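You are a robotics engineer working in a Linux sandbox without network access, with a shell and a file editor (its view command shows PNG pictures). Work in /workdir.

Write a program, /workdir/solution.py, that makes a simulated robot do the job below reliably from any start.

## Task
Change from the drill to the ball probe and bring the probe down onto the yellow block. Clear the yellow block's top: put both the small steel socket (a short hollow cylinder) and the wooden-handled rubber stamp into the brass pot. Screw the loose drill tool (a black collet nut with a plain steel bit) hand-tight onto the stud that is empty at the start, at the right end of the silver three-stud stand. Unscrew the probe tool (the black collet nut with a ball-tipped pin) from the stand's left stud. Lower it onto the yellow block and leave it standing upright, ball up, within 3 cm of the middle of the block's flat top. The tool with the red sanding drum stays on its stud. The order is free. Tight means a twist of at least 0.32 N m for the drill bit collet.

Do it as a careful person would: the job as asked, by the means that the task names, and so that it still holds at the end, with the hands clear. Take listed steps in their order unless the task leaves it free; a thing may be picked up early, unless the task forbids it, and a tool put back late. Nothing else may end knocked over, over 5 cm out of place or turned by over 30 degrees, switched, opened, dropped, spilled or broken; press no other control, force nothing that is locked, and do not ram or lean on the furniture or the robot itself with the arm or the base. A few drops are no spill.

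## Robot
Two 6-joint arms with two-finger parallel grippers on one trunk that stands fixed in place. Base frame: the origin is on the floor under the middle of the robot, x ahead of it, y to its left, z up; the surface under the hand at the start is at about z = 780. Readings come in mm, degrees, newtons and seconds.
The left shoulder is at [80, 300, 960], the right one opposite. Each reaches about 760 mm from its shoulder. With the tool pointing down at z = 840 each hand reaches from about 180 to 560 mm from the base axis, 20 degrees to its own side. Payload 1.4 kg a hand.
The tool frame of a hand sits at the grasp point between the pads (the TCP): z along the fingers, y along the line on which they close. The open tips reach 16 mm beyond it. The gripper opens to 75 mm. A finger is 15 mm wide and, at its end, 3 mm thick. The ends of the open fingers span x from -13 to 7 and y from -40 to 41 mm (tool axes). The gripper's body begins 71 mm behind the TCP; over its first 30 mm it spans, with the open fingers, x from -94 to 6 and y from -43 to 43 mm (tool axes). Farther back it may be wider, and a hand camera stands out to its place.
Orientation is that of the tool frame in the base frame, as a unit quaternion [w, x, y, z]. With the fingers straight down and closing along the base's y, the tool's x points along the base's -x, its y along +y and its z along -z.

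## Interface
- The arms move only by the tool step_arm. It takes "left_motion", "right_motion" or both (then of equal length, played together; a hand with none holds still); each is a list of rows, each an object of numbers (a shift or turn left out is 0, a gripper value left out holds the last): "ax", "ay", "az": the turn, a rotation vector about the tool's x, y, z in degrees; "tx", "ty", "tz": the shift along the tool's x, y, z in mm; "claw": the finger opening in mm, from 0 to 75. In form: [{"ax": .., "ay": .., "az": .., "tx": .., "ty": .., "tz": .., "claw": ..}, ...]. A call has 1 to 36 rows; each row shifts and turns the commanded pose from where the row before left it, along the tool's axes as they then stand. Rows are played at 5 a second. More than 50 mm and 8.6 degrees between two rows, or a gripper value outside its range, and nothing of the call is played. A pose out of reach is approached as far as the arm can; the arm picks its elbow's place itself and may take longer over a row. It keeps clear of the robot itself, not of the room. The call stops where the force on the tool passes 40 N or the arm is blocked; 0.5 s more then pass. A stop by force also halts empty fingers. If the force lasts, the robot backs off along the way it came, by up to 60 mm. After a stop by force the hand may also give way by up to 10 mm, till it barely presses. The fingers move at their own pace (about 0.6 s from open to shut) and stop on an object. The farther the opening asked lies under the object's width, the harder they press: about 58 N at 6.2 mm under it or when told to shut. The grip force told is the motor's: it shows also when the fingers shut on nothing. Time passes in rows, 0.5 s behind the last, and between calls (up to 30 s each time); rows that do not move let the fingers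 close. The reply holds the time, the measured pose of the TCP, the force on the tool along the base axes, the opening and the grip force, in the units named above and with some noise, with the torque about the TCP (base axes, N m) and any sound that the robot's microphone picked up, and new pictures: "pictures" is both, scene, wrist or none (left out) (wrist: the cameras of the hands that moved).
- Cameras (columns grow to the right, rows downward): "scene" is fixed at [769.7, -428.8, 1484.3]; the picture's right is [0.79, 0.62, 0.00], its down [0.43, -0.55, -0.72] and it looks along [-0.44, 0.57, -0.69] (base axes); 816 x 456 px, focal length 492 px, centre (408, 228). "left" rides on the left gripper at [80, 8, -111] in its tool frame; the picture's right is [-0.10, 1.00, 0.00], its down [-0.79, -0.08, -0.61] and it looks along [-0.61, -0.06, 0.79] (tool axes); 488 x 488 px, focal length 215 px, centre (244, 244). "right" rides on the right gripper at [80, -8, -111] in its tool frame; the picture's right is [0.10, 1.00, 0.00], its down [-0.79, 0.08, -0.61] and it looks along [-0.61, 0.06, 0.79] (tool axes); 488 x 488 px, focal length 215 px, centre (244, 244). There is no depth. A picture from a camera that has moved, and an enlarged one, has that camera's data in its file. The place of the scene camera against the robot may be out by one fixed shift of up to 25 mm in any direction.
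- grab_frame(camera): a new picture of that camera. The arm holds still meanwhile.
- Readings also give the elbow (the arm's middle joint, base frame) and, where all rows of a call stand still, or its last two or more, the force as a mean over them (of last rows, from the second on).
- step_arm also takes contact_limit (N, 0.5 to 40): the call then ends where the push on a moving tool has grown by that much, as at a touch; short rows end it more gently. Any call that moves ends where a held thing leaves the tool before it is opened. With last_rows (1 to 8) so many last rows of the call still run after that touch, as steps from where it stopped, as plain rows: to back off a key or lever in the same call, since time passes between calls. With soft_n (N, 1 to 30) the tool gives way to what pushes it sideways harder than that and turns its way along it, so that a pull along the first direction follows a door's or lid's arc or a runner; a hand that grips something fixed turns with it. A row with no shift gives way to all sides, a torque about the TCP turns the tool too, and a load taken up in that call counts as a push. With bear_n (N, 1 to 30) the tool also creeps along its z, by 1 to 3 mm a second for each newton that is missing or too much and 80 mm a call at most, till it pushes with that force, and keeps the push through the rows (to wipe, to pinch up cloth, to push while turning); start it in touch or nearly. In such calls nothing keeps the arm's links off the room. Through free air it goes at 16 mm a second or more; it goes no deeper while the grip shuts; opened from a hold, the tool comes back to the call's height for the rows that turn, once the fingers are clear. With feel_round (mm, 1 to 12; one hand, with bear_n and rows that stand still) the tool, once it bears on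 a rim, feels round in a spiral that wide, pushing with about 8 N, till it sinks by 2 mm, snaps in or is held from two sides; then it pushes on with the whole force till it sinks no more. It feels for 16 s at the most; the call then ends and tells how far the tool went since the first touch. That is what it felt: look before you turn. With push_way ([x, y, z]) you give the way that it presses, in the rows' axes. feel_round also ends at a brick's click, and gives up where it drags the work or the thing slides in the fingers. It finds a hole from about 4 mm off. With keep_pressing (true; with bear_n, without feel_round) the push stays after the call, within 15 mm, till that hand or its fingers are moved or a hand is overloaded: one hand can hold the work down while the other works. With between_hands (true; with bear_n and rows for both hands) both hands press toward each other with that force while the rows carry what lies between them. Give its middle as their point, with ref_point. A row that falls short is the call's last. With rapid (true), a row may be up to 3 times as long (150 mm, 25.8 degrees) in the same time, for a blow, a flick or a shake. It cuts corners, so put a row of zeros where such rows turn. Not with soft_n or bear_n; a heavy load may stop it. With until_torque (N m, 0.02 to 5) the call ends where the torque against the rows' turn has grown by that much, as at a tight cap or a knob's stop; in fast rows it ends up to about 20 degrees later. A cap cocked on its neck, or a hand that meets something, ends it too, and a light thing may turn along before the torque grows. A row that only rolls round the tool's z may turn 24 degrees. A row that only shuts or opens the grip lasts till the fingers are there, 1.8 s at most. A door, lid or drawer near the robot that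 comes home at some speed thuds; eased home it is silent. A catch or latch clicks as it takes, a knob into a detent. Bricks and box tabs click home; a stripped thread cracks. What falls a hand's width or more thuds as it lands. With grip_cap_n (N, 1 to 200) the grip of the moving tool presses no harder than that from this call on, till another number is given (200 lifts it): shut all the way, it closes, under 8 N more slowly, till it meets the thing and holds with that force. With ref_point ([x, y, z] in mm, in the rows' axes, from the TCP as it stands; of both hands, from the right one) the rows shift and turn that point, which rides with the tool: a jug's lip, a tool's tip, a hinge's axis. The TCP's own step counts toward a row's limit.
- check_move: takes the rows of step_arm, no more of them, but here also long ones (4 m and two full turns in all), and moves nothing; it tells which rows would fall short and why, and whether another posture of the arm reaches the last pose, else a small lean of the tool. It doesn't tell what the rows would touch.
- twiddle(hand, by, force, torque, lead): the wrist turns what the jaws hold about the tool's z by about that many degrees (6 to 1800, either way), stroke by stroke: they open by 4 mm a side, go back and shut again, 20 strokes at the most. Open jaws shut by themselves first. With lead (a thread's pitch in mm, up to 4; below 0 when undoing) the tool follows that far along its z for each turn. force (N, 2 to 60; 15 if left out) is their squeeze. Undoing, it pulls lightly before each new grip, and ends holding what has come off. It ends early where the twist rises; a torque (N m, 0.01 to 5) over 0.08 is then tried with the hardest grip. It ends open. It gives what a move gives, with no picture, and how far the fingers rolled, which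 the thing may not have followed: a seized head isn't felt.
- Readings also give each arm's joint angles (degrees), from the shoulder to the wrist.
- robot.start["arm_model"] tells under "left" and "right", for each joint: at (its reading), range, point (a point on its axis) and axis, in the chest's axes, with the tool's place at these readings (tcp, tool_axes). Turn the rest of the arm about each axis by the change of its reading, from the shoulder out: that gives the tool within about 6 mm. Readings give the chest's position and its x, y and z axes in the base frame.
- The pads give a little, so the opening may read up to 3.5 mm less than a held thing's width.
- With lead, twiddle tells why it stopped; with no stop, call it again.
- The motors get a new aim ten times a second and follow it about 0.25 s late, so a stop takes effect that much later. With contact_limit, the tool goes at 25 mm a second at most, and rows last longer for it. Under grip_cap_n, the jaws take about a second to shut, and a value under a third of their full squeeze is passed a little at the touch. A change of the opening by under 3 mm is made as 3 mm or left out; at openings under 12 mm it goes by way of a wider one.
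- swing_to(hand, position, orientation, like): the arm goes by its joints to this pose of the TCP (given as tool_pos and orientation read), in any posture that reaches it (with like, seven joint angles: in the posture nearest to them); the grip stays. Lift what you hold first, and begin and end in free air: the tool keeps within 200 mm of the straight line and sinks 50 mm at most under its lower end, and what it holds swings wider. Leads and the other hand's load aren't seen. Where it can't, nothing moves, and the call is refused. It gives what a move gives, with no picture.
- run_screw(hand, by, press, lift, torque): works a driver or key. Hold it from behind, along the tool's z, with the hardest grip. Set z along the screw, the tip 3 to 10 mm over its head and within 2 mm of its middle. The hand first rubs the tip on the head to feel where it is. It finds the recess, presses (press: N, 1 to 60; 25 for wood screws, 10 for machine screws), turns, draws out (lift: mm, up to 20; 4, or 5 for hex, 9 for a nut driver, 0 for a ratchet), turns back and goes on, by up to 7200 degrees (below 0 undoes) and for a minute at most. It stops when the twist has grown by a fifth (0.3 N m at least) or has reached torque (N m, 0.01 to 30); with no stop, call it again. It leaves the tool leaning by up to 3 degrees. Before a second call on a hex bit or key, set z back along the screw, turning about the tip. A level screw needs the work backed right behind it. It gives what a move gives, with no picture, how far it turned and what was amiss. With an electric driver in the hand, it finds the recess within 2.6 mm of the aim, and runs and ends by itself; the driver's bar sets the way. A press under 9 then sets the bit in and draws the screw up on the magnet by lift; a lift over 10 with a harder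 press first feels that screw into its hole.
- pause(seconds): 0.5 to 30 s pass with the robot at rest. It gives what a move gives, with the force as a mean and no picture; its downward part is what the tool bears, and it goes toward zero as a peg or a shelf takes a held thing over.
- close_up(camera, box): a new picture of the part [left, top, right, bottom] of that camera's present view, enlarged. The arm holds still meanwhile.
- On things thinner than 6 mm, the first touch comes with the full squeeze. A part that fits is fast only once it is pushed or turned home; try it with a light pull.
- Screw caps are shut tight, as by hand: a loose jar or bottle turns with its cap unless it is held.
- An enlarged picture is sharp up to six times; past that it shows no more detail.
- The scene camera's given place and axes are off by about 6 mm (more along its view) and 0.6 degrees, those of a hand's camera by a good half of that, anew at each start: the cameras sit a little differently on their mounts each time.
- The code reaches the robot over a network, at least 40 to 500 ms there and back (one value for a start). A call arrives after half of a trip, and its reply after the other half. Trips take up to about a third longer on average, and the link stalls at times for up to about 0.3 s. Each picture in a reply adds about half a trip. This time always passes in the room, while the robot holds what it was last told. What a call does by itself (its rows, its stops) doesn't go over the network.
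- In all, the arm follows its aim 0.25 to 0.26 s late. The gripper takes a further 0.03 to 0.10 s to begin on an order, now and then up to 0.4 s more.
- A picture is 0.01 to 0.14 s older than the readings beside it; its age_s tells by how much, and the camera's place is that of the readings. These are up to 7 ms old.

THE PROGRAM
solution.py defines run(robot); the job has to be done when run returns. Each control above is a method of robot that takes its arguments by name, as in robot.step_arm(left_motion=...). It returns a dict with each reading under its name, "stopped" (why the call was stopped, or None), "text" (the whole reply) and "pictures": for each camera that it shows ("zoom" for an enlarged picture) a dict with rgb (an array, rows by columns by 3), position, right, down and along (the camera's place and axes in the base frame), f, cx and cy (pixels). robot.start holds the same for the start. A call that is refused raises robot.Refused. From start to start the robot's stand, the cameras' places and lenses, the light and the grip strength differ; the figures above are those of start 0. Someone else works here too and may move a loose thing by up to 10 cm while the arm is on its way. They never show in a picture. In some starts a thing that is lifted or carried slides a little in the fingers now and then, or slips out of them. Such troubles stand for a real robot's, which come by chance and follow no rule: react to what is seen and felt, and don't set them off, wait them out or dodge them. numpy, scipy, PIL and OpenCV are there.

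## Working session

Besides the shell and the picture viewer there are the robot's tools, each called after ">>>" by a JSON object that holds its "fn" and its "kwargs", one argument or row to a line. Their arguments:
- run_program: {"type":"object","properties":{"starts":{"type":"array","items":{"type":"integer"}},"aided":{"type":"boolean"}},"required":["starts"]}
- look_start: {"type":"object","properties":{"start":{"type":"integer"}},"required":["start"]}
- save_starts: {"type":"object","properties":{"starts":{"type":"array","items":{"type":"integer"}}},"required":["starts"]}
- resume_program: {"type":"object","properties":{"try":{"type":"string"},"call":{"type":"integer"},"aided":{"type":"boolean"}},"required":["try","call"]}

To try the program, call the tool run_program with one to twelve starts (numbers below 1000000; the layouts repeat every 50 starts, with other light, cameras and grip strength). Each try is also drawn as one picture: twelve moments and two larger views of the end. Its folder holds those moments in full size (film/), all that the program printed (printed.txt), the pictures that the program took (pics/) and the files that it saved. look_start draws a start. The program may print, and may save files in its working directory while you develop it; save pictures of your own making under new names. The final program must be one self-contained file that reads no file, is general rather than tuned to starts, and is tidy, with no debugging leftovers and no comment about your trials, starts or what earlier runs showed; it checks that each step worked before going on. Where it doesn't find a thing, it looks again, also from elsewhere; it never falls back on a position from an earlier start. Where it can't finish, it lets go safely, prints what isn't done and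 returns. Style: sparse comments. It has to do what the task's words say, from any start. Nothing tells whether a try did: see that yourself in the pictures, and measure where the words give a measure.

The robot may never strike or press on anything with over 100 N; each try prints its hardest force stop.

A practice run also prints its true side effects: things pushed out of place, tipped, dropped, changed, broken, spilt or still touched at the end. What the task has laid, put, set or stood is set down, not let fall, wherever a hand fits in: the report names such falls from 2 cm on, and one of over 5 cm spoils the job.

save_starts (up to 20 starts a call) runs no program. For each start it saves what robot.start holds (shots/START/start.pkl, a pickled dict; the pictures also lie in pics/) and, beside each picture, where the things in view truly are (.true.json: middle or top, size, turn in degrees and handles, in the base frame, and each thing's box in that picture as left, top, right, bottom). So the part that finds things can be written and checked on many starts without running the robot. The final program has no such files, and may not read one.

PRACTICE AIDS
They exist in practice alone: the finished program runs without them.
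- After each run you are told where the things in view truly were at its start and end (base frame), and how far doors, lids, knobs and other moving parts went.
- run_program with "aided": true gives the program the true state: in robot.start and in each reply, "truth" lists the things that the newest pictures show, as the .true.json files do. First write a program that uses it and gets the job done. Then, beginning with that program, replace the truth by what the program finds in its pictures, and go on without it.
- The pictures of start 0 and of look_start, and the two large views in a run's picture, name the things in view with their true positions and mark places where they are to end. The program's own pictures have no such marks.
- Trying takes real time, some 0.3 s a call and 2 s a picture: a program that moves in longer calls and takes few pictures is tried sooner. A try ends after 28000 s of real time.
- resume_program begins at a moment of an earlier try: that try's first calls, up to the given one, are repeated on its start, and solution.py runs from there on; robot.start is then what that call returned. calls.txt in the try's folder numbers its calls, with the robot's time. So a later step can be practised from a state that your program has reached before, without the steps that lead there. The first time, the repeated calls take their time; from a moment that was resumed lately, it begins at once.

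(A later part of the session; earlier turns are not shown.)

View /workdir/pics/w.jpg

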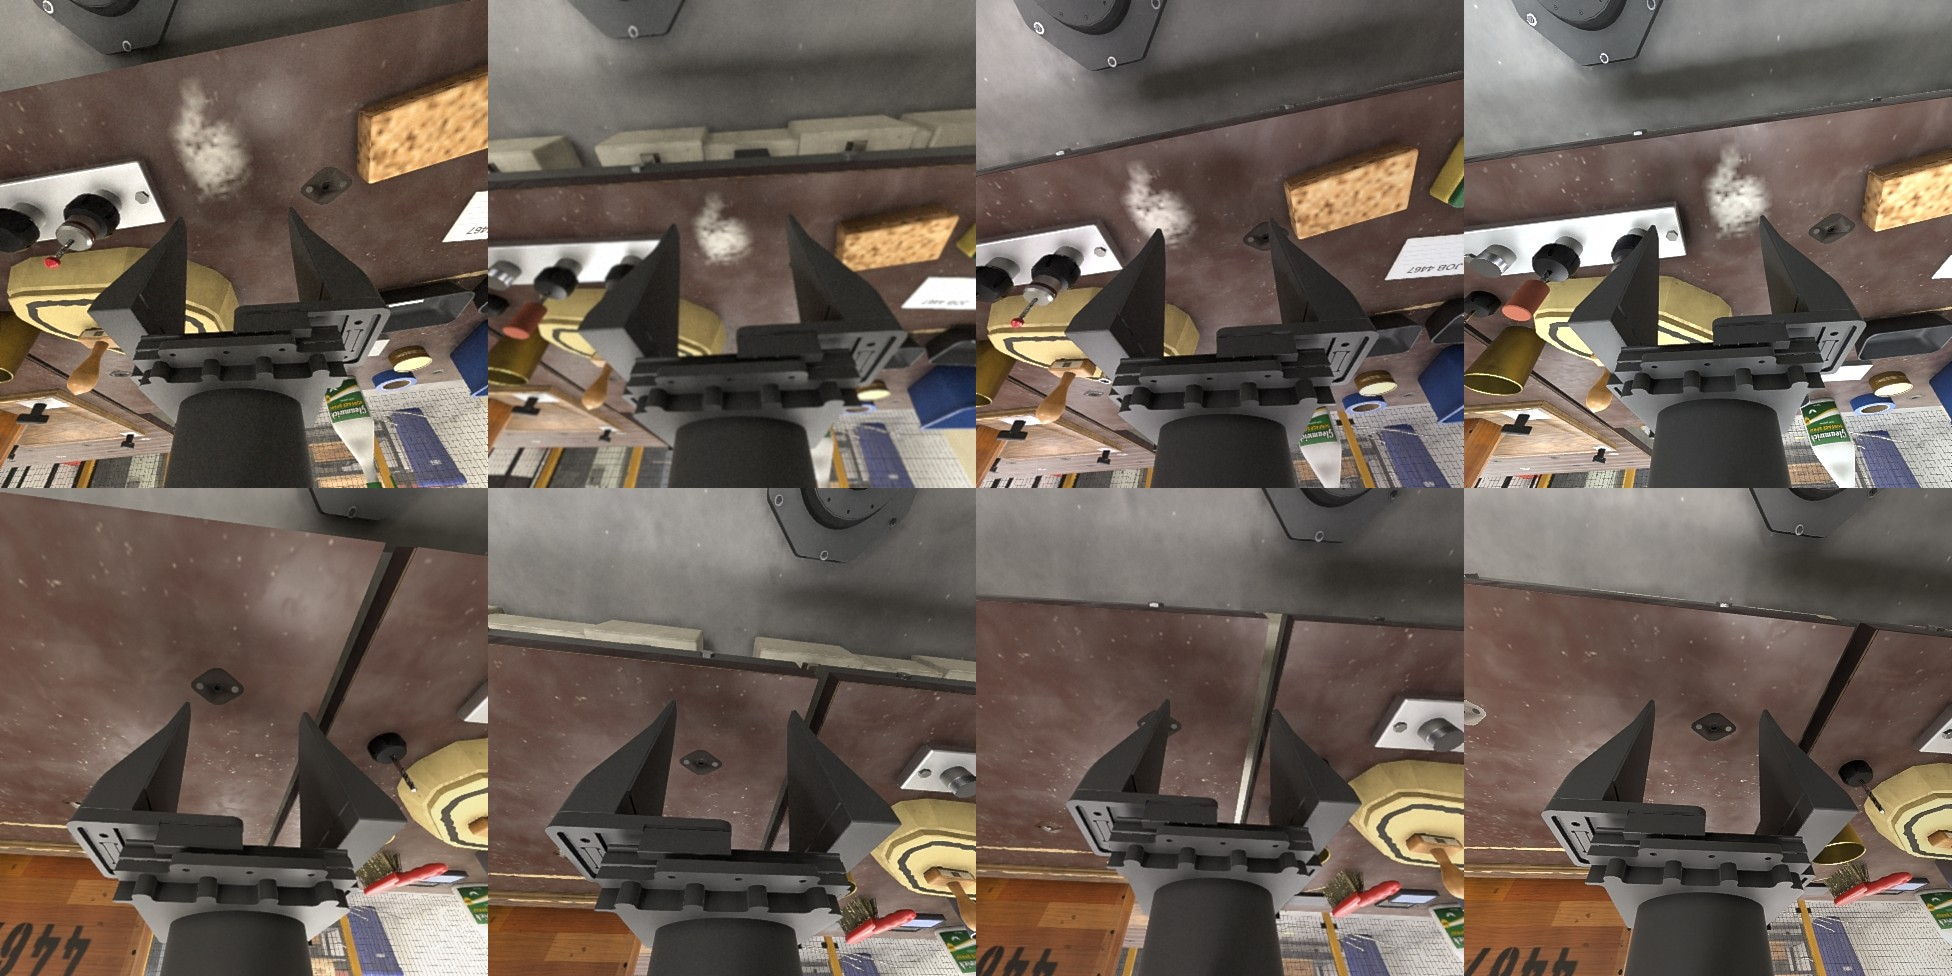

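```bash
mkdir -p /workdir/dev; cd /workdir/dev; cat > kin.py <<'E'
import numpy as np, pickle
from scipy.spatial.transform import Rotation as Rot
def rv(v): return Rot.from_rotvec(v).as_matrix()
class Kin:
    def __init__(s,m,chest=(0,0,960)):
        k=[i for i,a in enumerate(m['axis']) if np.linalg.norm(a)>0.5]
        s.k=k
        s.at=np.array(m['at'])[k]; s.rng=np.array(m['range'])[k]
        s.pt=np.array(m['point'])[k]+chest; s.ax=np.array(m['axis'])[k]; s.ax/=np.linalg.norm(s.ax,axis=1)[:,None]
        s.p=np.array(m['tcp'])+chest; u,_,vt=np.linalg.svd(np.array(m['tool_axes']).T); s.R=u@vt
    def fk(s,q,jac=False):
        R=np.eye(3); t=np.zeros(3); P=[];A=[]
        for a,p,d in zip(s.ax,s.pt,np.radians(q-s.at)):
            P.append(R@p+t);A.append(R@a)
            Q=rv(a*d); t=R@(p-Q@p)+t; R=R@Q
        p=R@s.p+t; Rt=R@s.R
        if not jac: return p,Rt
        P=np.array(P);A=np.array(A)
        return p,Rt,np.vstack([np.cross(A,p-P).T,A.T]),P
    def ik(s,p,R,q=None):
        q=s.at.copy() if q is None else q.copy()
        for i in range(60):
            p0,R0,J,_=s.fk(q,True)
            e=np.r_[p-p0,200*Rot.from_matrix(R@R0.T).as_rotvec()]; J[3:]*=200
            if np.linalg.norm(e)<0.05: break
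            d=np.degrees(np.linalg.solve(J.T@J+25*np.eye(6),J.T@e))
            d*=min(1,20/np.abs(d).max())
            q=np.clip(q+d,s.rng[:,0],s.rng[:,1])
        return q,np.linalg.norm(e)
DOWN=np.diag([-1.,1,-1])
def pose(yaw,tilt):
    return rv([0,0,np.radians(yaw)])@rv([0,-np.radians(tilt),0])@DOWN
if __name__=='__main__':
    d=pickle.load(open('../shots/0/start.pkl','rb'))
    K={h:Kin(d['arm_model'][h]) for h in ['left','right']}
    for ox,oy in [(0,0),(50,0),(50,-50),(50,50),(100,0)]:
        print('layout',ox,oy)
        for n,p in dict(socket=(580,144,862),stamp=(580,78,894),pot=(600,-120,835),potup=(600,-120,950),drill=(490,-110,800),stud=(400,-5,835),studup=(400,-5,870),probe=(400,165,832),blk=(580,110,852)).items():
            p=np.array(p,float)+[ox,oy,0]; o=f'  {n:7s}'
            for h,b in (('left',300),('right',-300)):
                az=np.degrees(np.arctan2(p[1]-b,p[0]-60)); r=np.hypot(p[1]-b,p[0]-60)
                for t in range(0,95,5):
                    q,e=K[h].ik(p,pose(az,t))
                    if e<0.5 and q[2]>20: break
                else: t=None
                o+=f' {h} r={r:.0f} az={az:.0f} tilt={t}'
                ys=[y for y in range(-120,121,10) if (lambda qe:qe[1]<0.5 and qe[0][2]>15)(K[h].ik(p,pose(az+y,0)))] if r<570 else []
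                o+=f' vert n={len(ys)};'
            print(o)
E
python3 kin.py
```

```text
layout 0 0
  socket  left r=543 az=-17 tilt=20 vert n=0; right r=684 az=40 tilt=55 vert n=0;
  stamp   left r=565 az=-23 tilt=25 vert n=0; right r=643 az=36 tilt=45 vert n=0;
  pot     left r=684 az=-38 tilt=50 vert n=0; right r=569 az=18 tilt=25 vert n=0;
  potup   left r=684 az=-38 tilt=60 vert n=0; right r=569 az=18 tilt=35 vert n=0;
  drill   left r=594 az=-44 tilt=30 vert n=0; right r=470 az=24 tilt=0 vert n=25;
  stud    left r=457 az=-42 tilt=0 vert n=25; right r=450 az=41 tilt=0 vert n=25;
  studup  left r=457 az=-42 tilt=0 vert n=25; right r=450 az=41 tilt=0 vert n=25;
  probe   left r=366 az=-22 tilt=0 vert n=25; right r=576 az=54 tilt=25 vert n=0;
  blk     left r=554 az=-20 tilt=20 vert n=0; right r=662 az=38 tilt=45 vert n=0;
layout 50 0
  socket  left r=591 az=-15 tilt=30 vert n=0; right r=723 az=38 tilt=65 vert n=0;
  stamp   left r=612 az=-21 tilt=35 vert n=0; right r=684 az=34 tilt=55 vert n=0;
  pot     left r=724 az=-35 tilt=65 vert n=0; right r=617 az=17 tilt=35 vert n=0;
  potup   left r=724 az=-35 tilt=70 vert n=0; right r=617 az=17 tilt=45 vert n=0;
  drill   left r=631 az=-41 tilt=35 vert n=0; right r=516 az=22 tilt=10 vert n=10;
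  stud    left r=495 az=-38 tilt=5 vert n=14; right r=489 az=37 tilt=5 vert n=16;
  studup  left r=495 az=-38 tilt=10 vert n=10; right r=489 az=37 tilt=5 vert n=12;
  probe   left r=413 az=-19 tilt=0 vert n=25; right r=607 az=50 tilt=30 vert n=0;
  blk     left r=601 az=-18 tilt=30 vert n=0; right r=702 az=36 tilt=55 vert n=0;
layout 50 -50
  socket  left r=606 az=-20 tilt=35 vert n=0; right r=693 az=35 tilt=55 vert n=0;
  stamp   left r=632 az=-26 tilt=40 vert n=0; right r=658 az=30 tilt=50 vert n=0;
  pot     left r=754 az=-39 tilt=75 vert n=0; right r=604 az=12 tilt=30 vert n=0;
  potup   left r=754 az=-39 tilt=80 vert n=0; right r=604 az=12 tilt=40 vert n=0;
  drill   left r=665 az=-44 tilt=45 vert n=0; right r=500 az=16 tilt=5 vert n=16;
  stud    left r=527 az=-42 tilt=15 vert n=6; right r=461 az=32 tilt=0 vert n=25;
  studup  left r=527 az=-42 tilt=15 vert n=2; right r=461 az=32 tilt=0 vert n=25;
  probe   left r=432 az=-25 tilt=0 vert n=25; right r=569 az=47 tilt=25 vert n=0;
  blk     left r=618 az=-23 tilt=35 vert n=0; right r=674 az=32 tilt=50 vert n=0;
layout 50 50
  socket  left r=580 az=-11 tilt=30 vert n=0; right r=754 az=41 tilt=75 vert n=0;
  stamp   left r=595 az=-17 tilt=35 vert n=0; right r=713 az=37 tilt=60 vert n=0;
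  pot     left r=696 az=-32 tilt=55 vert n=0; right r=633 az=21 tilt=40 vert n=0;
  potup   left r=696 az=-32 tilt=60 vert n=0; right r=633 az=21 tilt=45 vert n=0;
  drill   left r=600 az=-37 tilt=30 vert n=0; right r=537 az=27 tilt=15 vert n=4;
  stud    left r=466 az=-33 tilt=0 vert n=25; right r=521 az=41 tilt=15 vert n=8;
  studup  left r=466 az=-33 tilt=0 vert n=25; right r=521 az=41 tilt=15 vert n=4;
  probe   left r=399 az=-12 tilt=0 vert n=25; right r=646 az=53 tilt=40 vert n=0;
  blk     left r=587 az=-14 tilt=30 vert n=0; right r=732 az=39 tilt=65 vert n=0;
layout 100 0
  socket  left r=639 az=-14 tilt=40 vert n=0; right r=763 az=36 tilt=80 vert n=0;
  stamp   left r=659 az=-20 tilt=50 vert n=0; right r=726 az=31 tilt=65 vert n=0;
  pot     left r=766 az=-33 tilt=85 vert n=0; right r=665 az=16 tilt=45 vert n=0;
  potup   left r=766 az=-33 tilt=85 vert n=0; right r=665 az=16 tilt=55 vert n=0;
  drill   left r=670 az=-38 tilt=45 vert n=0; right r=563 az=20 tilt=20 vert n=0;
  stud    left r=535 az=-35 tilt=15 vert n=4; right r=530 az=34 tilt=15 vert n=4;
  studup  left r=535 az=-35 tilt=20 vert n=0; right r=530 az=34 tilt=15 vert n=2;
  probe   left r=460 az=-17 tilt=0 vert n=25; right r=640 az=47 tilt=40 vert n=0;
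  blk     left r=648 az=-17 tilt=45 vert n=0; right r=743 az=33 tilt=70 vert n=0;
```

```bash
cd /workdir; cat > solution.py <<'E'
import os, sys, pickle, numpy as np
from scipy.spatial.transform import Rotation as Rot
def rv(v): return Rot.from_rotvec(v).as_matrix()
DOWN=np.diag([-1.,1,-1])
def pose(yaw,tilt):
    return rv([0,0,np.radians(yaw)])@rv([0,-np.radians(tilt),0])@DOWN
def q2R(q): return Rot.from_quat([q[1],q[2],q[3],q[0]]).as_matrix()
def run(robot):
    print(os.getcwd(), os.path.exists('/workdir/dev/kin.py'))
    st=dict(robot.start)
    print([m for m in dir(robot) if not m.startswith('_')])
    print(st['truth'] if 'truth' in st else None)
    cmd={h:(np.array(st[h+'_tool_pos']),q2R(st[h+'_orientation'])) for h in ('left','right')}
    def move(h,p,R,**k):
        p0,R0=cmd[h]; p=np.array(p,float)
        w=Rot.from_matrix(R0.T@R).as_rotvec()
        n=int(max(1,np.ceil(np.linalg.norm(p-p0)/30),np.ceil(np.degrees(np.linalg.norm(w))/7)))
        rows=[];Rc=R0
        for i in range(n):
            t=Rc.T@(p-p0)/n; a=np.degrees(w)/n
            rows.append(dict(tx=t[0],ty=t[1],tz=t[2],ax=a[0],ay=a[1],az=a[2])); Rc=Rc@rv(w/n)
        r=robot.step_arm(**{h+'_motion':rows},**k); cmd[h]=(p,R)
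        print(h,'cmd',p,'err',np.round(np.array(r[h+'_tool_pos'])-p,1),np.round(np.degrees(Rot.from_matrix(q2R(r[h+'_orientation'])@R.T).as_rotvec()),2),'F',r[h+'_contact_force'],r[h+'_moment'],r['stopped'],r['time_s'])
        return r
    r=move('left',(394,300,980),pose(0,0)); print(r['text']); print(r.keys())
    for i in range(3): move('left',(394,300,980),pose(0,0))
    r=move('left',(400,165,930),pose(-20,0),pictures='wrist'); print(r['truth'])
    r=robot.close_up(camera='left',box=[163,163,325,325]); print(r['text'],{k:v for k,v in r['pictures']['zoom'].items() if k!='rgb'},r['pictures']['zoom']['rgb'].shape)
    r=move('left',(520,160,930),pose(-20,20),pictures='wrist')
    r=robot.close_up(camera='left',box=[122,122,366,366])
    r=move('left',(394,300,980),pose(0,0))
    r=move('right',(394,-300,950),pose(0,0))
    r=move('right',(470,-115,880),pose(24,0),pictures='wrist')
    r=robot.close_up(camera='right',box=[163,120,325,282])
    r=move('right',(400,-5,930),pose(40,0))
    r=move('right',(400,-5,860),pose(40,0),pictures='wrist')
    r=robot.close_up(camera='right',box=[163,140,325,302])
    r=robot.grab_frame(camera='scene')
    r=robot.close_up(camera='scene',box=[350,180,486,256]); print(r['pictures']['zoom']['rgb'].shape)
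    r=robot.close_up(camera='scene',box=[350,180,610,420]); print(r['pictures']['zoom']['rgb'].shape)
    r=robot.check_move(right_motion=[dict(tx=-200)]); print(r)
E
```

```text
(no output)
```

>>> {"fn": "run_program", "kwargs": {
  "starts": [0],
  "aided": true
}}

```text
start 0: the program ran to its end; ended at 27 s after 19 calls; force stops 0; side effects: none; picture: runs/004_start0/film.png
truly, at the start (base frame, mm): socket middle [580.0, 144.0, 852.0], turned -90.0 degrees; brass oil pot middle [600.0, -120.0, 820.0], turned -90.0 degrees; rubber stamp middle [580.0, 78.0, 872.0], turned -90.0 degrees; right collet stud middle [400.0, -5.0, 809.0], turned -90.0 degrees; left collet stud middle [400.0, 165.0, 809.0], turned -90.0 degrees; ball probe collet middle [400.0, 165.0, 853.0], turned -90.0 degrees; yellow block top top [580.0, 110.0, 835.0], turned 0.0 degrees; sanding block middle [380.0, 480.0, 795.0], turned -80.0 degrees; sanding drum collet middle [400.0, 80.0, 853.0], turned -90.0 degrees; drill bit collet middle [490.0, -110.0, 817.0], turned -90.0 degrees; small yellow block middle [578.0, 110.0, 813.0], turned 0.0 degrees; sponge middle [380.0, 630.0, 796.0]; index card middle [510.0, 640.0, 781.0], turned -95.0 degrees; molded cover middle [680.0, 570.0, 797.0], turned -86.0 degrees; scrap tin middle [800.0, 350.0, 818.0], turned -90.0 degrees
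truly, at the end (base frame, mm): socket middle [580.0, 144.0, 852.0], turned -90.0 degrees; brass oil pot middle [600.0, -120.0, 820.0], turned -90.0 degrees; rubber stamp middle [580.0, 78.0, 872.0], turned -90.0 degrees; right collet stud middle [400.0, -5.0, 809.0], turned -90.0 degrees; left collet stud middle [400.0, 165.0, 809.0], turned -90.0 degrees; ball probe collet middle [400.0, 165.0, 853.0], turned -90.0 degrees; yellow block top top [580.0, 110.0, 835.0], turned 0.0 degrees; sanding drum collet middle [400.0, 80.0, 853.0], turned -90.0 degrees; drill bit collet middle [490.0, -110.0, 817.0], turned -90.0 degrees; small yellow block middle [578.0, 110.0, 813.0], turned 0.0 degrees; sanding block middle [380.0, 480.0, 795.0], turned -80.0 degrees; sponge middle [380.0, 630.0, 796.0]; index card middle [510.0, 640.0, 781.0], turned -95.0 degrees; molded cover middle [680.0, 570.0, 797.0], turned -86.0 degrees; scrap tin middle [800.0, 350.0, 818.0], turned -90.0 degrees
t its end (1 is at the shoulder); short by 166.0 mm and 0.0 degrees; no clear posture reaches the last pose from here)', 'right hand would fall short': 'row 1 (row 1: joint 4 at its end (1 is at the shoulder); short by 166.0 mm and 0.0 degrees; no clear posture reaches the last pose from here)', 'truth': [{'name': 'socket', 'centre': [580.0, 144.0, 852.0], 'size': [19.0, 18.0, 28.0], 'yaw': -90.0, 'tilt': 4, 'foot_top_z': [838.0, 867.0]}, {'name': 'brass oil pot', 'centre': [600.0, -120.0, 820.0], 'size': [84.0, 82.0, 80.0], 'yaw': -90.0, 'tilt': 0, 'foot_top_z': [780.0, 860.0]}, {'name': 'rubber stamp', 'centre': [580.0, 78.0, 872.0], 'size': [62.0, 32.0, 78.0], 'yaw': -90.0, 'tilt': 4, 'foot_top_z': [831.0, 914.0], 'handles': [[580.0, 76.0, 894.0]]}, {'name': 'right collet stud', 'centre':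 [400.0, -5.0, 809.0], 'size': [30.0, 30.0, 26.0], 'yaw': -90.0, 'tilt': 0, 'foot_top_z': [796.0, 822.0]}, {'name': 'left collet stud', 'centre': [400.0, 165.0, 809.0], 'size': [30.0, 30.0, 26.0], 'yaw': -90.0, 'tilt': 0, 'foot_top_z': [796.0, 822.0]}, {'name': 'ball probe collet', 'centre': [400.0, 165.0, 853.0], 'size': [42.0, 42.0, 74.0], 'yaw': -90.0, 'tilt': 0, 'foot_top_z': [816.0, 890.0]}, {'name': 'yellow block top', 'top': [580.0, 110.0, 835.0], 'size': [80.0, 100.0], 'yaw': 0.0}, {'name': 'sanding drum collet', 'centre': [400.0, 80.0, 853.0], 'size': [42.0, 42.0, 74.0], 'yaw': -90.0, 'tilt': 0, 'foot_top_z': [816.0, 890.0]}, {'name': 'drill bit collet', 'centre': [490.0, -110.0, 817.0], 'size': [42.0, 42.0, 74.0], 'yaw': -90.0, 'tilt': 0, 'foot_top_z': [780.0, 854.0]}, {'name': 'small yellow block', 'centre': [578.0, 110.0, 813.0], 'size': [228.0, 317.0, 66.0], 'yaw': 0.0, 'tilt': 0, 'foot_top_z': [780.0, 846.0]}, {'name': 'sanding block', 'centre': [380.0, 480.0, 795.0], 'size': [110.0, 62.0, 30.0], 'yaw': -80.0, 'tilt': 0, 'foot_top_z': [780.0, 810.0]}, {'name': 'sponge', 'centre': [380.0, 630.0, 796.0], 'corners': [[416.0, 670.0, 783.0], [357.0, 679.0, 783.0], [344.0, 590.0, 797.0], [403.0, 581.0, 783.0]], 'top_z': 812.0}, {'name': 'index card', 'centre': [510.0, 640.0, 781.0], 'size': [127.0, 76.0, 2.0], 'yaw': -95.0, 'tilt': 0, 'foot_top_z': [780.0, 782.0]}, {'name': 'molded cover', 'centre': [680.0, 570.0, 797.0], 'size': [150.0, 100.0, 34.0], 'yaw': -86.0, 'tilt': 0, 'foot_top_z': [780.0, 814.0]}, {'name': 'scrap tin', 'centre': [800.0, 350.0, 818.0], 'size': [110.0, 107.0, 75.0], 'yaw': -90.0, 'tilt': 0, 'foot_top_z': [780.0, 855.0]}], 'pictures': {}}
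```

```bash
cd /workdir/runs/004_start0; ls . pics film; cut -c1-330 printed.txt; cat calls.txt | cut -c1-150
```

```text
.:
calls.txt
film
film.png
pics
printed.txt
solution.py

film:
00_0s.png
01_5s.png
02_5s.png
03_10s.png
04_10s.png
05_15s.png
06_15s.png
07_21s.png
08_21s.png
09_24s.png
10_24s.png
11_27s.png

pics:
000_left.json
000_left.png
000_right.json
000_right.png
000_scene.json
000_scene.png
006_left.json
006_left.png
007_zoom.json
007_zoom.png
008_left.json
008_left.png
010_zoom.json
010_zoom.png
014_right.json
014_right.png
015_zoom.json
015_zoom.png
018_right.json
018_right.png
019_zoom.json
019_zoom.png
020_scene.json
020_scene.png
021_zoom.json
021_zoom.png
022_zoom.json
022_zoom.png
/workdir/runs/004_start0 True
['Refused', 'start']
[{'name': 'socket', 'centre': [580.0, 144.0, 852.0], 'size': [19.0, 18.0, 28.0], 'yaw': -90.0, 'tilt': 4, 'foot_top_z': [838.0, 867.0]}, {'name': 'brass oil pot', 'centre': [600.0, -120.0, 820.0], 'size': [84.0, 82.0, 80.0], 'yaw': -90.0, 'tilt': 0, 'foot_top_z': [780.0, 860.0]}, {'name': 'rubber stamp', 'centre': [580.0, 78.0, 
left cmd [394. 300. 980.] err [-2.4  1.3 -7.7] [ 0.23  1.26 -0.11] F [-0.7, -1.1, -2.3] [0.05, -0.02, 0.04] None 1.6
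time_s: 1.6
left_tool_pos: [391.6, 301.3, 972.3]
left_orientation: [-0.011, 0.001, 1.0, 0.002]
left_contact_force: [-0.7, -1.1, -2.3]
left_moment: [0.05, -0.02, 0.04]
left_grip_width: 75.0
left_grasp_force: 0.1
left_joint angles: [-0.1, 24.3, 0.0, 76.9, 80.0, 90.2, -0.2]
left_elbow: [188.8, 299.8, 1200.9]
right_tool_pos: [394.7, -300.8, 884.7]
right_orientation: [-0.005, -0.003, 1.0, -0.004]
right_contact_force: [-0.1, -0.3, -0.1]
right_moment: [-0.01, -0.01, -0.03]
right_grip_width: 75.0
right_grasp_force: 0.0
right_joint angles: [0.1, 26.9, 0.0, 93.3, 60.5, 90.4, -0.2]
right_elbow: [199.0, -300.0, 1195.9]
left joints allow a turn about the tool's z of: [120.0, -120.0]
chest position: [0.1, 0.1, 959.8]
chest axes: [[1.0, 0.0, 0.0], [0.0, 1.0, 0.0], [0.0, 0.0, 1.0]]
dict_keys(['stopped', 'text', 'time_s', 'left_tool_pos', 'left_orientation', 'left_contact_force', 'left_moment', 'left_grip_width', 'left_grasp_force', 'left_joint angles', 'left_elbow', 'right_tool_pos', 'right_orientation', 'right_contact_force', 'right_moment', 'right_grip_width', 'right_grasp_force', 'right_joint angles', '
left cmd [394. 300. 980.] err [-2.3  1.4 -7.7] [ 0.23  1.26 -0.11] F [1.1, -0.5, -2.5] [0.01, -0.03, 0.07] None 2.8
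left cmd [394. 300. 980.] err [-2.2  1.4 -7.6] [ 0.23  1.26 -0.11] F [0.5, 0.0, -2.5] [0.05, 0.0, 0.03] None 4.0
left cmd [394. 300. 980.] err [-2.2  1.5 -7.5] [ 0.23  1.26 -0.11] F [0.2, -1.1, -1.7] [0.04, -0.01, 0.03] None 5.1
left cmd [400. 165. 930.] err [-2.   0.   2.3] [ 0.    0.   -0.15] F [-6.6, 3.6, -1.2] [-0.05, -0.03, -0.02] None 7.1
[{'name': 'socket', 'centre': [580.0, 144.0, 852.0], 'size': [19.0, 18.0, 28.0], 'yaw': -90.0, 'tilt': 4, 'foot_top_z': [838.0, 867.0]}, {'name': 'brass oil pot', 'centre': [600.0, -120.0, 820.0], 'size': [84.0, 82.0, 80.0], 'yaw': -90.0, 'tilt': 0, 'foot_top_z': [780.0, 860.0]}, {'name': 'rubber stamp', 'centre': [580.0, 78.0, 
3.01 times; it has an f, cx and cy of its own {'position': array([ 325. ,  200.1, 1041.4]), 'right': array([ 0.4339,  0.901 , -0.001 ]), 'down': array([ 0.7126, -0.3426,  0.6121]), 'along': array([ 0.5511, -0.2663, -0.7907]), 'f': 647.3, 'cx': 244.0, 'cy': 244.0, 'age_s': 0.054} (488, 488, 3)
left cmd [520. 160. 930.] err [-2.  -1.   4.5] [0.24 0.08 0.15] F [-1.3, -0.9, 0.3] [0.05, 0.03, 0.0] None 10.2
left cmd [394. 300. 980.] err [ 1.8 -0.5 -3.9] [ 0.11  0.46 -0.11] F [-1.1, -1.0, -0.5] [0.02, -0.02, 0.05] None 13.7
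right cmd [ 394. -300.  950.] err [-0.8  1.2 -4.7] [-0.11  1.03  0.23] F [1.4, 0.3, -1.3] [-0.02, -0.01, 0.05] None 15.3
right cmd [ 470. -115.  880.] err [-0.7 -1.   3.4] [-0.03  0.7  -0.35] F [-4.7, -2.0, -0.6] [0.0, -0.01, -0.01] None 17.9
right cmd [400.  -5. 930.] err [ 11.6 -25.7 -17.3] [-0.16  0.43 -3.28] F [-8.6, -5.9, -3.3] [0.04, -0.07, -0.02] None 21.4
right cmd [400.  -5. 860.] err [ 10.8 -24.4  -7.2] [ 0.56 -0.53 -3.28] F [2.2, 0.7, 0.4] [-0.02, 0.06, 0.01] None 23.0
(456, 816, 3)
(456, 816, 3)
{'stopped': None, 'text': 'right hand would fall short: row 1 (row 1: joint 4 at its end (1 is at the shoulder); short by 166.0 mm and 0.0 degrees; no clear posture reaches the last pose from here)', 'right hand would fall short': 'row 1 (row 1: joint 4 at its end (1 is at the shoulder); short by 166.0 mm and 0.0 degrees; no cle
1 1.6 s step_arm
2 2.8 s step_arm
3 4.0 s step_arm
4 5.1 s step_arm
5 7.1 s step_arm
6 7.9 s close_up
7 10.2 s step_arm
8 11.0 s close_up
9 13.7 s step_arm
10 15.3 s step_arm
11 17.9 s step_arm
12 18.6 s close_up
13 21.4 s step_arm
14 23.0 s step_arm
15 23.8 s close_up
16 24.4 s grab_frame
17 25.1 s close_up
18 25.8 s close_up
19 26.6 s check_move
```

```bash
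cd /workdir; cat > dev/mont.py <<'E'
import sys
from PIL import Image, ImageDraw
def mont(files,out,cols=4,w=None):
    ims=[Image.open(f).convert('RGB') for f in files]
    if w: ims=[i.resize((w,int(i.height*w/i.width)),Image.LANCZOS) for i in ims]
    W=max(i.width for i in ims);H=max(i.height for i in ims)
    cols=min(cols,len(ims))
    M=Image.new('RGB',(W*cols,H*((len(ims)+cols-1)//cols)))
    for k,(i,f) in enumerate(zip(ims,files)):
        ImageDraw.Draw(i).text((3,3),f.split('/')[-1][:-4],fill=(0,255,255))
        M.paste(i,((k%cols)*W,(k//cols)*H))
    M.save(out,quality=90)
if __name__=='__main__':
    mont(sys.argv[3:],'/workdir/pics/v.jpg',int(sys.argv[1]),int(sys.argv[2]) or None)
E
cd runs/004_start0/pics; python3 /workdir/dev/mont.py 4 0 006_left.png 008_left.png 014_right.png 018_right.png 007_zoom.png 010_zoom.png 015_zoom.png 019_zoom.png
```

```text
(no output)
```

View /workdir/pics/v.jpg

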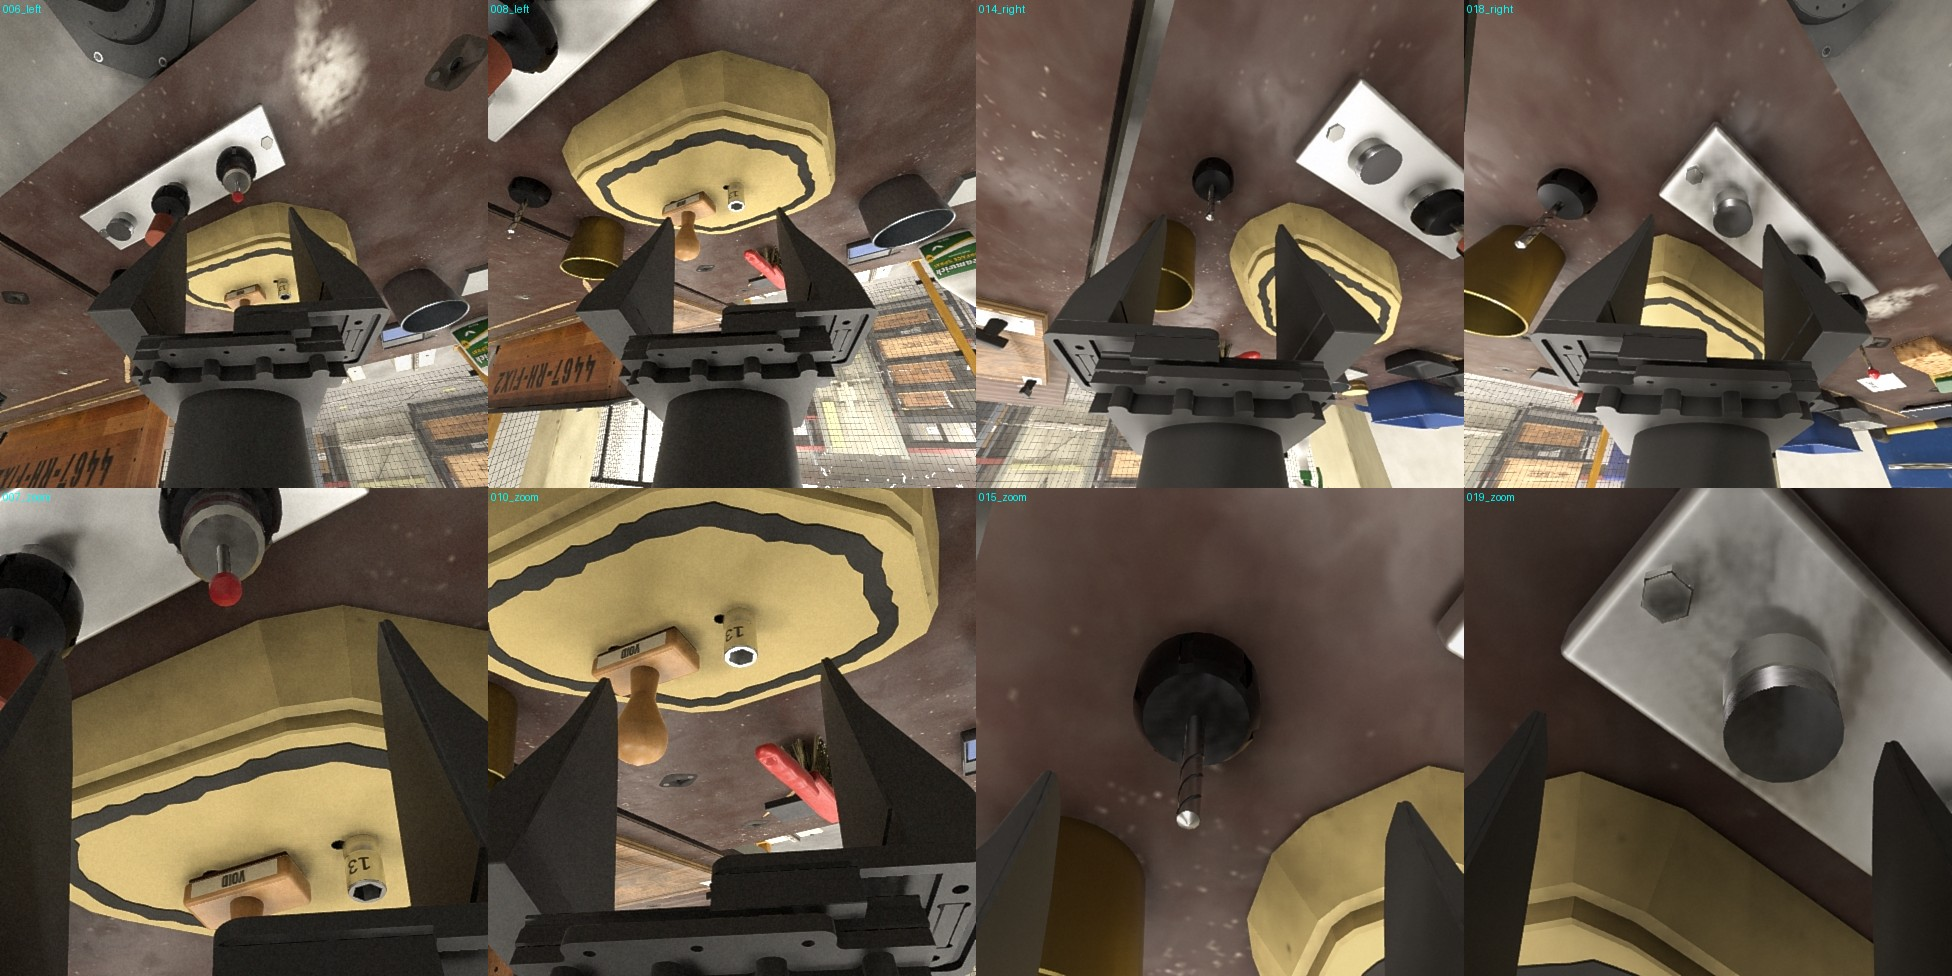

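View /workdir/runs/004_start0/pics/022_zoom.png

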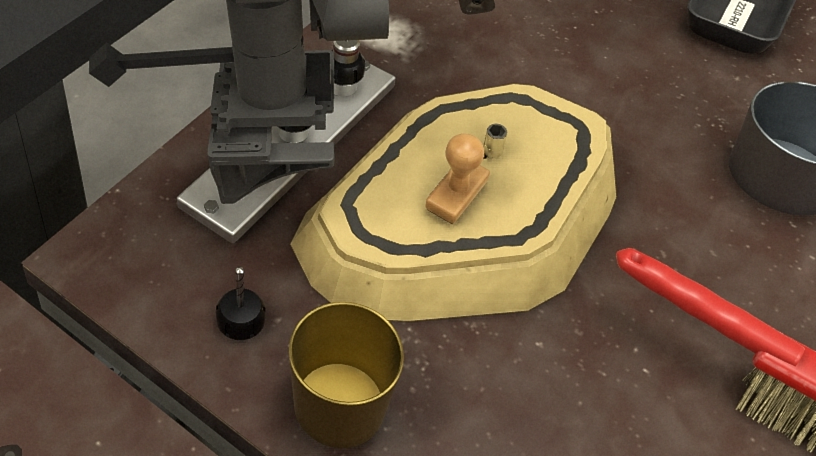

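```bash
cd /workdir; cat > dev/lib0.py <<'E'
import pickle, numpy as np
from kin import *
def q2R(q): return Rot.from_quat([q[1],q[2],q[3],q[0]]).as_matrix()
def rvec(R): return Rot.from_matrix(R).as_rotvec()
class Bot:
    def __init__(s,robot):
        s.r=robot; s.st=dict(robot.start); s.log=[]
        if 'arm_model' in s.st: s.K={h:Kin(s.st['arm_model'][h]) for h in ('left','right')}
        s.T={t['name']:t for t in s.st.get('truth',[])}
    def call(s,name,**k):
        r=getattr(s.r,name)(**k); s.st.update(r)
        for t in r.get('truth',[]): s.T[t['name']]=t
        return r
    def at(s,h): return np.array(s.st[h+'_tool_pos']),q2R(s.st[h+'_orientation'])
    def move(s,h,p,R,step=35,claw=None,quiet=True,**k):
        p0,R0=s.at(h); p=np.array(p,float)
        w=rvec(R0.T@R)
        n=int(max(1,np.ceil(np.linalg.norm(p-p0)/step),np.ceil(np.degrees(np.linalg.norm(w))/7)))
        rows=[];Rc=R0
        for i in range(n):
            t=Rc.T@(p-p0)/n; a=np.degrees(w)/n
            rows.append(dict(tx=t[0],ty=t[1],tz=t[2],ax=a[0],ay=a[1],az=a[2])); Rc=Rc@rv(w/n)
        if claw is not None: rows[0]['claw']=claw
        r=s.call('step_arm',**{h+'_motion':rows},**k)
        e=np.array(r[h+'_tool_pos'])-p
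        if not quiet or r['stopped'] or np.linalg.norm(e)>15:
            print(h,'cmd',np.round(p),'err',np.round(e,1),np.round(np.degrees(rvec(q2R(r[h+'_orientation'])@R.T)),2),'F',r[h+'_contact_force'],r[h+'_moment'],r['stopped'],r['time_s'])
        return r
    def snap(s,h,box=None,tag=''):
        r=s.call('close_up',camera=h,box=[int(b) for b in box]) if box is not None else s.call('grab_frame',camera=h)
        pic=r['pictures']['zoom' if box is not None else h]
        s.log.append(dict(h=h,tag=tag,pic=pic,st={k:v for k,v in s.st.items() if k not in('pictures','text','arm_model')},box=box))
        return pic
    def zoom_at(s,h,wide,P,half,tag=''):
        d=np.array(P,float)-wide['position']; z=d@wide['along']
        u=wide['cx']+wide['f']*(d@wide['right'])/z; v=wide['cy']+wide['f']*(d@wide['down'])/z
        H,W=wide['rgb'].shape[:2]; b=min(H/2,half*wide['f']/z); a=b*W/H
        u=np.clip(u,a,W-a); v=np.clip(v,b,H-b)
        return s.snap(h,[u-a,v-b,u+a,v+b],tag)
    def save(s): pickle.dump(s.log,open('log.pkl','wb'))
def aim(h,p,tilt,yaw=0):
    b=300 if h=='left' else -300
    return pose(np.degrees(np.arctan2(p[1]-b,p[0]-60))+yaw,tilt)
E
cat > solution.py <<'E'
import sys; sys.path.insert(0,'/workdir/dev')
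from lib0 import *
def run(robot):
    b=Bot(robot); T=b.T
    S=np.array(T['right collet stud']['centre'])+[0,85,0]
    b.move('left',(330,380,1000),pose(10,10)); b.move('right',(330,-380,1000),pose(-10,10))
    w=b.snap('scene')
    for n in ['socket','rubber stamp','brass oil pot','drill bit collet','ball probe collet','sanding drum collet','right collet stud']:
        b.zoom_at('scene',w,T[n]['centre'],60,n)
    b.zoom_at('scene',w,S,100,'stand')
    for h,sg in (('left',1),('right',-1)):
        for dp,tilt,yaw in [((-100,100,190),15,0),((-20,60,160),20,0),((40,20,150),30,0),((-30,20,130),15,30),((-30,20,130),15,-30),((-30,20,130),15,0),((-90,20,130),0,0),((-90,20,130),20,0),((-70,20,110),40,0),((-90,20,130),20,0),((-90,-80,130),20,0),((-100,100,190),15,0)]:
            p=S+np.array(dp)*[1,sg,1]
            if h=='right': p[1]-=60
            b.move(h,p,aim(h,p,tilt,yaw),quiet=False)
            w=b.snap(h)
        b.move(h,(330,380*sg,1000),pose(10*sg,10))
    b.save()
E
```

```text
(no output)
```

>>> {"fn": "run_program", "kwargs": {
  "starts": [4,9],
  "aided": true
}}

```text
start 4: the program ran to its end; ended at 76 s after 61 calls; force stops 0; side effects: none; picture: runs/005_start4/film.png
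truly, at the start (base frame, mm): socket middle [630.0, 144.0, 852.0], turned -90.0 degrees; brass oil pot middle [650.0, -120.0, 820.0], turned -90.0 degrees; rubber stamp middle [630.0, 78.0, 872.0], turned -90.0 degrees; right collet stud middle [450.0, -5.0, 809.0], turned -90.0 degrees; left collet stud middle [450.0, 165.0, 809.0], turned -90.0 degrees; ball probe collet middle [450.0, 165.0, 853.0], turned -90.0 degrees; yellow block top top [630.0, 110.0, 835.0], turned 0.0 degrees; sanding block middle [430.0, 480.0, 795.0], turned -80.0 degrees; sanding drum collet middle [450.0, 80.0, 853.0], turned -90.0 degrees; drill bit collet middle [540.0, -110.0, 817.0], turned -90.0 degrees; small yellow block middle [628.0, 110.0, 813.0], turned 0.0 degrees; index card middle [560.0, 640.0, 781.0], turned -95.0 degrees; molded cover middle [730.0, 570.0, 797.0], turned -86.0 degrees
truly, at the end (base frame, mm): socket middle [630.0, 144.0, 852.0], turned -90.0 degrees; brass oil pot middle [650.0, -120.0, 820.0], turned -90.0 degrees; rubber stamp middle [630.0, 78.0, 872.0], turned -90.0 degrees; right collet stud middle [450.0, -5.0, 809.0], turned -90.0 degrees; left collet stud middle [450.0, 165.0, 809.0], turned -90.0 degrees; ball probe collet middle [450.0, 165.0, 853.0], turned -90.0 degrees; yellow block top top [630.0, 110.0, 835.0], turned 0.0 degrees; sanding block middle [430.0, 480.0, 795.0], turned -80.0 degrees; sanding drum collet middle [450.0, 80.0, 853.0], turned -90.0 degrees; drill bit collet middle [540.0, -110.0, 817.0], turned -90.0 degrees; small yellow block middle [628.0, 110.0, 813.0], turned 0.0 degrees
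] F [1.1, 1.0, 1.2] [0.0, 0.13, -0.03] None 16.4
left cmd [420. 100. 939.] err [ 4.5 -1.4  1.8] [-1.   -1.11 -0.27] F [1.7, -0.5, 0.4] [0.01, -0.05, -0.05] None 19.0
left cmd [420. 100. 939.] err [-3.5 -0.1 -2.8] [0.73 0.63 0.53] F [1.0, 0.2, -0.1] [0.0, 0.04, -0.01] None 22.6
left cmd [420. 100. 939.] err [-0.2 -2.  -3.4] [ 0.    0.6  -0.91] F [2.1, -1.3, 0.1] [0.02, 0.07, -0.06] None 25.2
left cmd [360. 100. 939.] err [2.2 2.8 2.4] [-0.28 -0.52  0.08] F [-6.6, 3.9, -2.3] [0.0, -0.03, 0.08] None 27.5
left cmd [360. 100. 939.] err [ 0.8 -0.9 -3. ] [ 0.46  0.13 -0.11] F [4.9, -2.3, 1.4] [0.05, 0.05, -0.04] None 29.7
left cmd [380. 100. 919.] err [-1.9 -2.7 -0.2] [-0.02  0.35  0.07] F [3.3, -2.8, -0.1] [0.07, 0.07, -0.02] None 31.9
left cmd [360. 100. 939.] err [-1.5  3.7  2.3] [-0.34 -0.57  0.51] F [-5.9, 4.7, -2.6] [-0.1, -0.04, 0.03] None 34.1
left cmd [360.   0. 939.] err [-0.8 -0.3  1.8] [-0.12 -0.14 -0.  ] F [-4.9, 6.0, -2.2] [-0.09, -0.04, -0.03] None 36.4
left cmd [350. 180. 999.] err [ 5.  -4.4 -4.3] [ 0.37  0.15 -0.4 ] F [2.8, -2.0, 0.7] [-0.02, -0.04, 0.06] None 39.2
right cmd [350. -80. 999.] err [-2.9 -2.5  3.1] [ 0.55 -0.7  -0.2 ] F [-6.2, -4.6, -4.4] [0.06, 0.0, -0.04] None 44.8
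right cmd [430. -40. 969.] err [-3.4  1.3  2.1] [-0.3   0.19  0.46] F [-7.3, -4.6, -3.9] [-0.01, 0.0, -0.02] None 47.0
right cmd [490.   0. 959.] err [-2.2 -0.3  1.5] [-0.16  0.04  0.25] F [-10.6, -6.5, -3.1] [-0.02, 0.0, -0.04] None 49.2
right cmd [420.   0. 939.] err [ 6.4 -2.  -0.3] [ 0.44 -0.6  -0.84] F [-9.6, -8.1, -3.9] [0.03, -0.05, -0.09] None 52.0
right cmd [420.   0. 939.] err [0.3 2.4 1.4] [-0.02  0.11  0.84] F [1.6, 1.5, 1.0] [-0.02, -0.01, 0.03] None 55.5
right cmd [420.   0. 939.] err [-1.1  0.1 -9.2] [-1.01  0.49 -0.66] F [5.2, 5.3, 0.3] [0.0, 0.0, -0.08] None 58.2
right cmd [360.   0. 939.] err [ 0.3 -2.2  8.2] [ 0.47 -0.55  0.03] F [-6.5, -6.5, -3.6] [0.0, -0.06, 0.01] None 60.4
right cmd [360.   0. 939.] err [ 0.1  2.  -6.4] [-0.25  0.71  0.13] F [5.8, 5.2, 0.8] [-0.04, 0.0, 0.02] None 62.6
right cmd [380.   0. 919.] err [-0.8  2.3 -0.4] [-0.15  0.3   0.19] F [4.0, 4.2, 0.1] [-0.1, 0.08, -0.07] None 64.8
right cmd [360.   0. 939.] err [ 0.8 -3.4  4.7] [ 0.72 -0.89 -0.18] F [-5.4, -6.2, -2.7] [0.08, -0.06, 0.04] None 67.0
right cmd [360. 100. 939.] err [-0.7  2.7  2.8] [ 0.35 -0.18  0.22] F [-1.5, -3.3, -0.8] [0.06, -0.04, 0.03] None 69.3
right cmd [350. -80. 999.] err [ 1.2  3.6 -4.6] [-0.34  0.45 -0.02] F [3.7, 4.1, 1.8] [0.03, -0.01, 0.0] None 72.1

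start 9: the program ran to its end; ended at 75 s after 61 calls; force stops 0; side effects: none; picture: runs/005_start9/film.png
truly, at the start (base frame, mm): socket middle [630.0, 144.0, 852.0], turned -90.0 degrees; brass oil pot middle [650.0, -120.0, 820.0], turned -90.0 degrees; rubber stamp middle [630.0, 78.0, 872.0], turned -90.0 degrees; right collet stud middle [450.0, -5.0, 809.0], turned -90.0 degrees; left collet stud middle [450.0, 165.0, 809.0], turned -90.0 degrees; ball probe collet middle [450.0, 165.0, 853.0], turned -90.0 degrees; yellow block top top [630.0, 110.0, 835.0], turned 0.0 degrees; sanding block middle [430.0, 480.0, 795.0], turned -80.0 degrees; sanding drum collet middle [450.0, 80.0, 853.0], turned -90.0 degrees; drill bit collet middle [540.0, -110.0, 817.0], turned -90.0 degrees; small yellow block middle [628.0, 110.0, 813.0], turned 0.0 degrees; sponge middle [430.0, 630.0, 796.0]; index card middle [560.0, 640.0, 781.0], turned -95.0 degrees; molded cover middle [730.0, 570.0, 797.0], turned -86.0 degrees
truly, at the end (base frame, mm): socket middle [630.0, 144.0, 852.0], turned -90.0 degrees; brass oil pot middle [650.0, -120.0, 820.0], turned -90.0 degrees; rubber stamp middle [630.0, 78.0, 872.0], turned -90.0 degrees; right collet stud middle [450.0, -5.0, 809.0], turned -90.0 degrees; left collet stud middle [450.0, 165.0, 809.0], turned -90.0 degrees; ball probe collet middle [450.0, 165.0, 853.0], turned -90.0 degrees; yellow block top top [630.0, 110.0, 835.0], turned 0.0 degrees; sanding block middle [430.0, 480.0, 795.0], turned -80.0 degrees; sponge middle [430.0, 630.0, 796.0]; sanding drum collet middle [450.0, 80.0, 853.0], turned -90.0 degrees; drill bit collet middle [540.0, -110.0, 817.0], turned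 -90.0 degrees; small yellow block middle [628.0, 110.0, 813.0], turned 0.0 degrees
14  0.07] F [-8.8, 4.2, -3.6] [0.01, 0.08, 0.0] None 15.9
left cmd [420. 100. 939.] err [ 6.5 -3.   1.9] [-0.42 -0.87 -0.31] F [1.6, 1.2, 0.7] [-0.05, 0.01, -0.06] None 18.4
left cmd [420. 100. 939.] err [-2.2  2.2 -5.5] [1.11 1.07 0.51] F [6.2, -2.0, 0.5] [0.09, 0.1, 0.06] None 22.0
left cmd [420. 100. 939.] err [-0.8 -1.6 -1. ] [-0.22  0.32 -0.66] F [5.7, -2.5, 1.3] [0.01, 0.08, -0.07] None 24.6
left cmd [360. 100. 939.] err [0.5 2.4 3.9] [-0.48 -0.81  0.23] F [-6.1, 4.2, -2.0] [-0.05, -0.04, -0.06] None 26.9
left cmd [360. 100. 939.] err [ 1.9 -2.7 -2.7] [ 0.33  0.52 -0.06] F [5.5, -1.5, 1.4] [0.02, 0.08, -0.06] None 29.1
left cmd [380. 100. 919.] err [-3.5 -2.2 -0.1] [0.13 0.34 0.04] F [2.4, -2.3, 0.9] [0.03, 0.1, 0.02] None 31.2
left cmd [360. 100. 939.] err [0.2 4.8 1.4] [-0.16 -0.88  0.31] F [-5.0, 3.7, -2.5] [-0.05, -0.08, 0.04] None 33.4
left cmd [360.   0. 939.] err [ 2.8 -0.9  1.6] [-0.45 -0.25  0.18] F [3.1, -1.8, 1.0] [0.08, 0.02, 0.06] None 35.6
left cmd [350. 180. 999.] err [ 4.4 -4.6 -4.6] [ 0.23  0.18 -0.19] F [5.9, -3.3, 1.8] [0.03, -0.08, 0.06] None 38.5
right cmd [350. -80. 999.] err [0.6 0.3 5. ] [ 0.5  -0.6  -0.09] F [-3.5, -2.1, -0.1] [-0.03, 0.04, -0.12] None 44.0
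right cmd [430. -40. 969.] err [-3.7  1.1  2.1] [-0.56  0.37  0.19] F [-7.9, -5.1, -4.4] [0.01, 0.03, -0.03] None 46.2
right cmd [490.   0. 959.] err [ 2.1 -0.7  1.1] [ 0.17 -0.32 -0.07] F [0.8, 0.3, 1.0] [-0.07, 0.09, -0.03] None 48.5
right cmd [420.   0. 939.] err [ 1.   0.2 -0.5] [ 0.11 -0.46 -0.23] F [-0.4, -0.5, -0.5] [-0.04, -0.05, -0.04] None 51.3
right cmd [420.   0. 939.] err [-0.5  0.4 -0.2] [ 0.   -0.01  0.73] F [0.1, -0.3, -0.1] [0.03, 0.06, 0.08] None 54.6
right cmd [420.   0. 939.] err [ 0.1  0.2 -3.8] [-0.4   0.61 -0.95] F [4.1, 3.4, 1.6] [-0.03, 0.04, -0.04] None 57.2
right cmd [360.   0. 939.] err [ 2.1 -0.2  3. ] [ 0.46 -0.8   0.18] F [3.4, 2.7, 0.8] [-0.02, 0.01, 0.04] None 59.4
right cmd [360.   0. 939.] err [ 0.5  0.4 -4.2] [-0.3   0.79  0.28] F [5.4, 4.3, 0.8] [-0.05, 0.06, 0.02] None 61.6
right cmd [380.   0. 919.] err [-2.9  0.1 -0.9] [-0.32  0.62  0.29] F [6.7, 6.1, 1.1] [-0.03, 0.12, -0.07] None 63.8
right cmd [360.   0. 939.] err [-0.5 -3.8  3.7] [ 0.54 -1.11 -0.08] F [-3.6, -5.0, -2.0] [0.02, -0.09, 0.0] None 66.0
right cmd [360. 100. 939.] err [0.9 1.4 4.2] [ 0.36 -0.28 -0.26] F [-8.0, -10.5, -4.8] [0.06, -0.05, -0.07] None 68.2
right cmd [350. -80. 999.] err [ 4.4  3.7 -4. ] [-0.34  0.34  0.19] F [4.3, 3.5, 2.3] [0.01, -0.02, -0.08] None 71.0
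```

```bash
cd /workdir; python3 - <<'E'
import pickle
from PIL import Image
M=Image.new('RGB',(456*4,456*4))
for j,r in enumerate(['005_start9','005_start4']):
    L=pickle.load(open(f'runs/{r}/log.pkl','rb'))
    for i,e in enumerate(L[1:8]):
        M.paste(Image.fromarray(e['pic']['rgb'][:,180:636]),((i%4)*456,(j*2+i//4)*456))
    M.paste(Image.fromarray(L[9]['pic']['rgb']).resize((456,456)),(3*456,(j*2+1)*456))
M.save('pics/v.jpg',quality=90)
E
```

```text
(no output)
```

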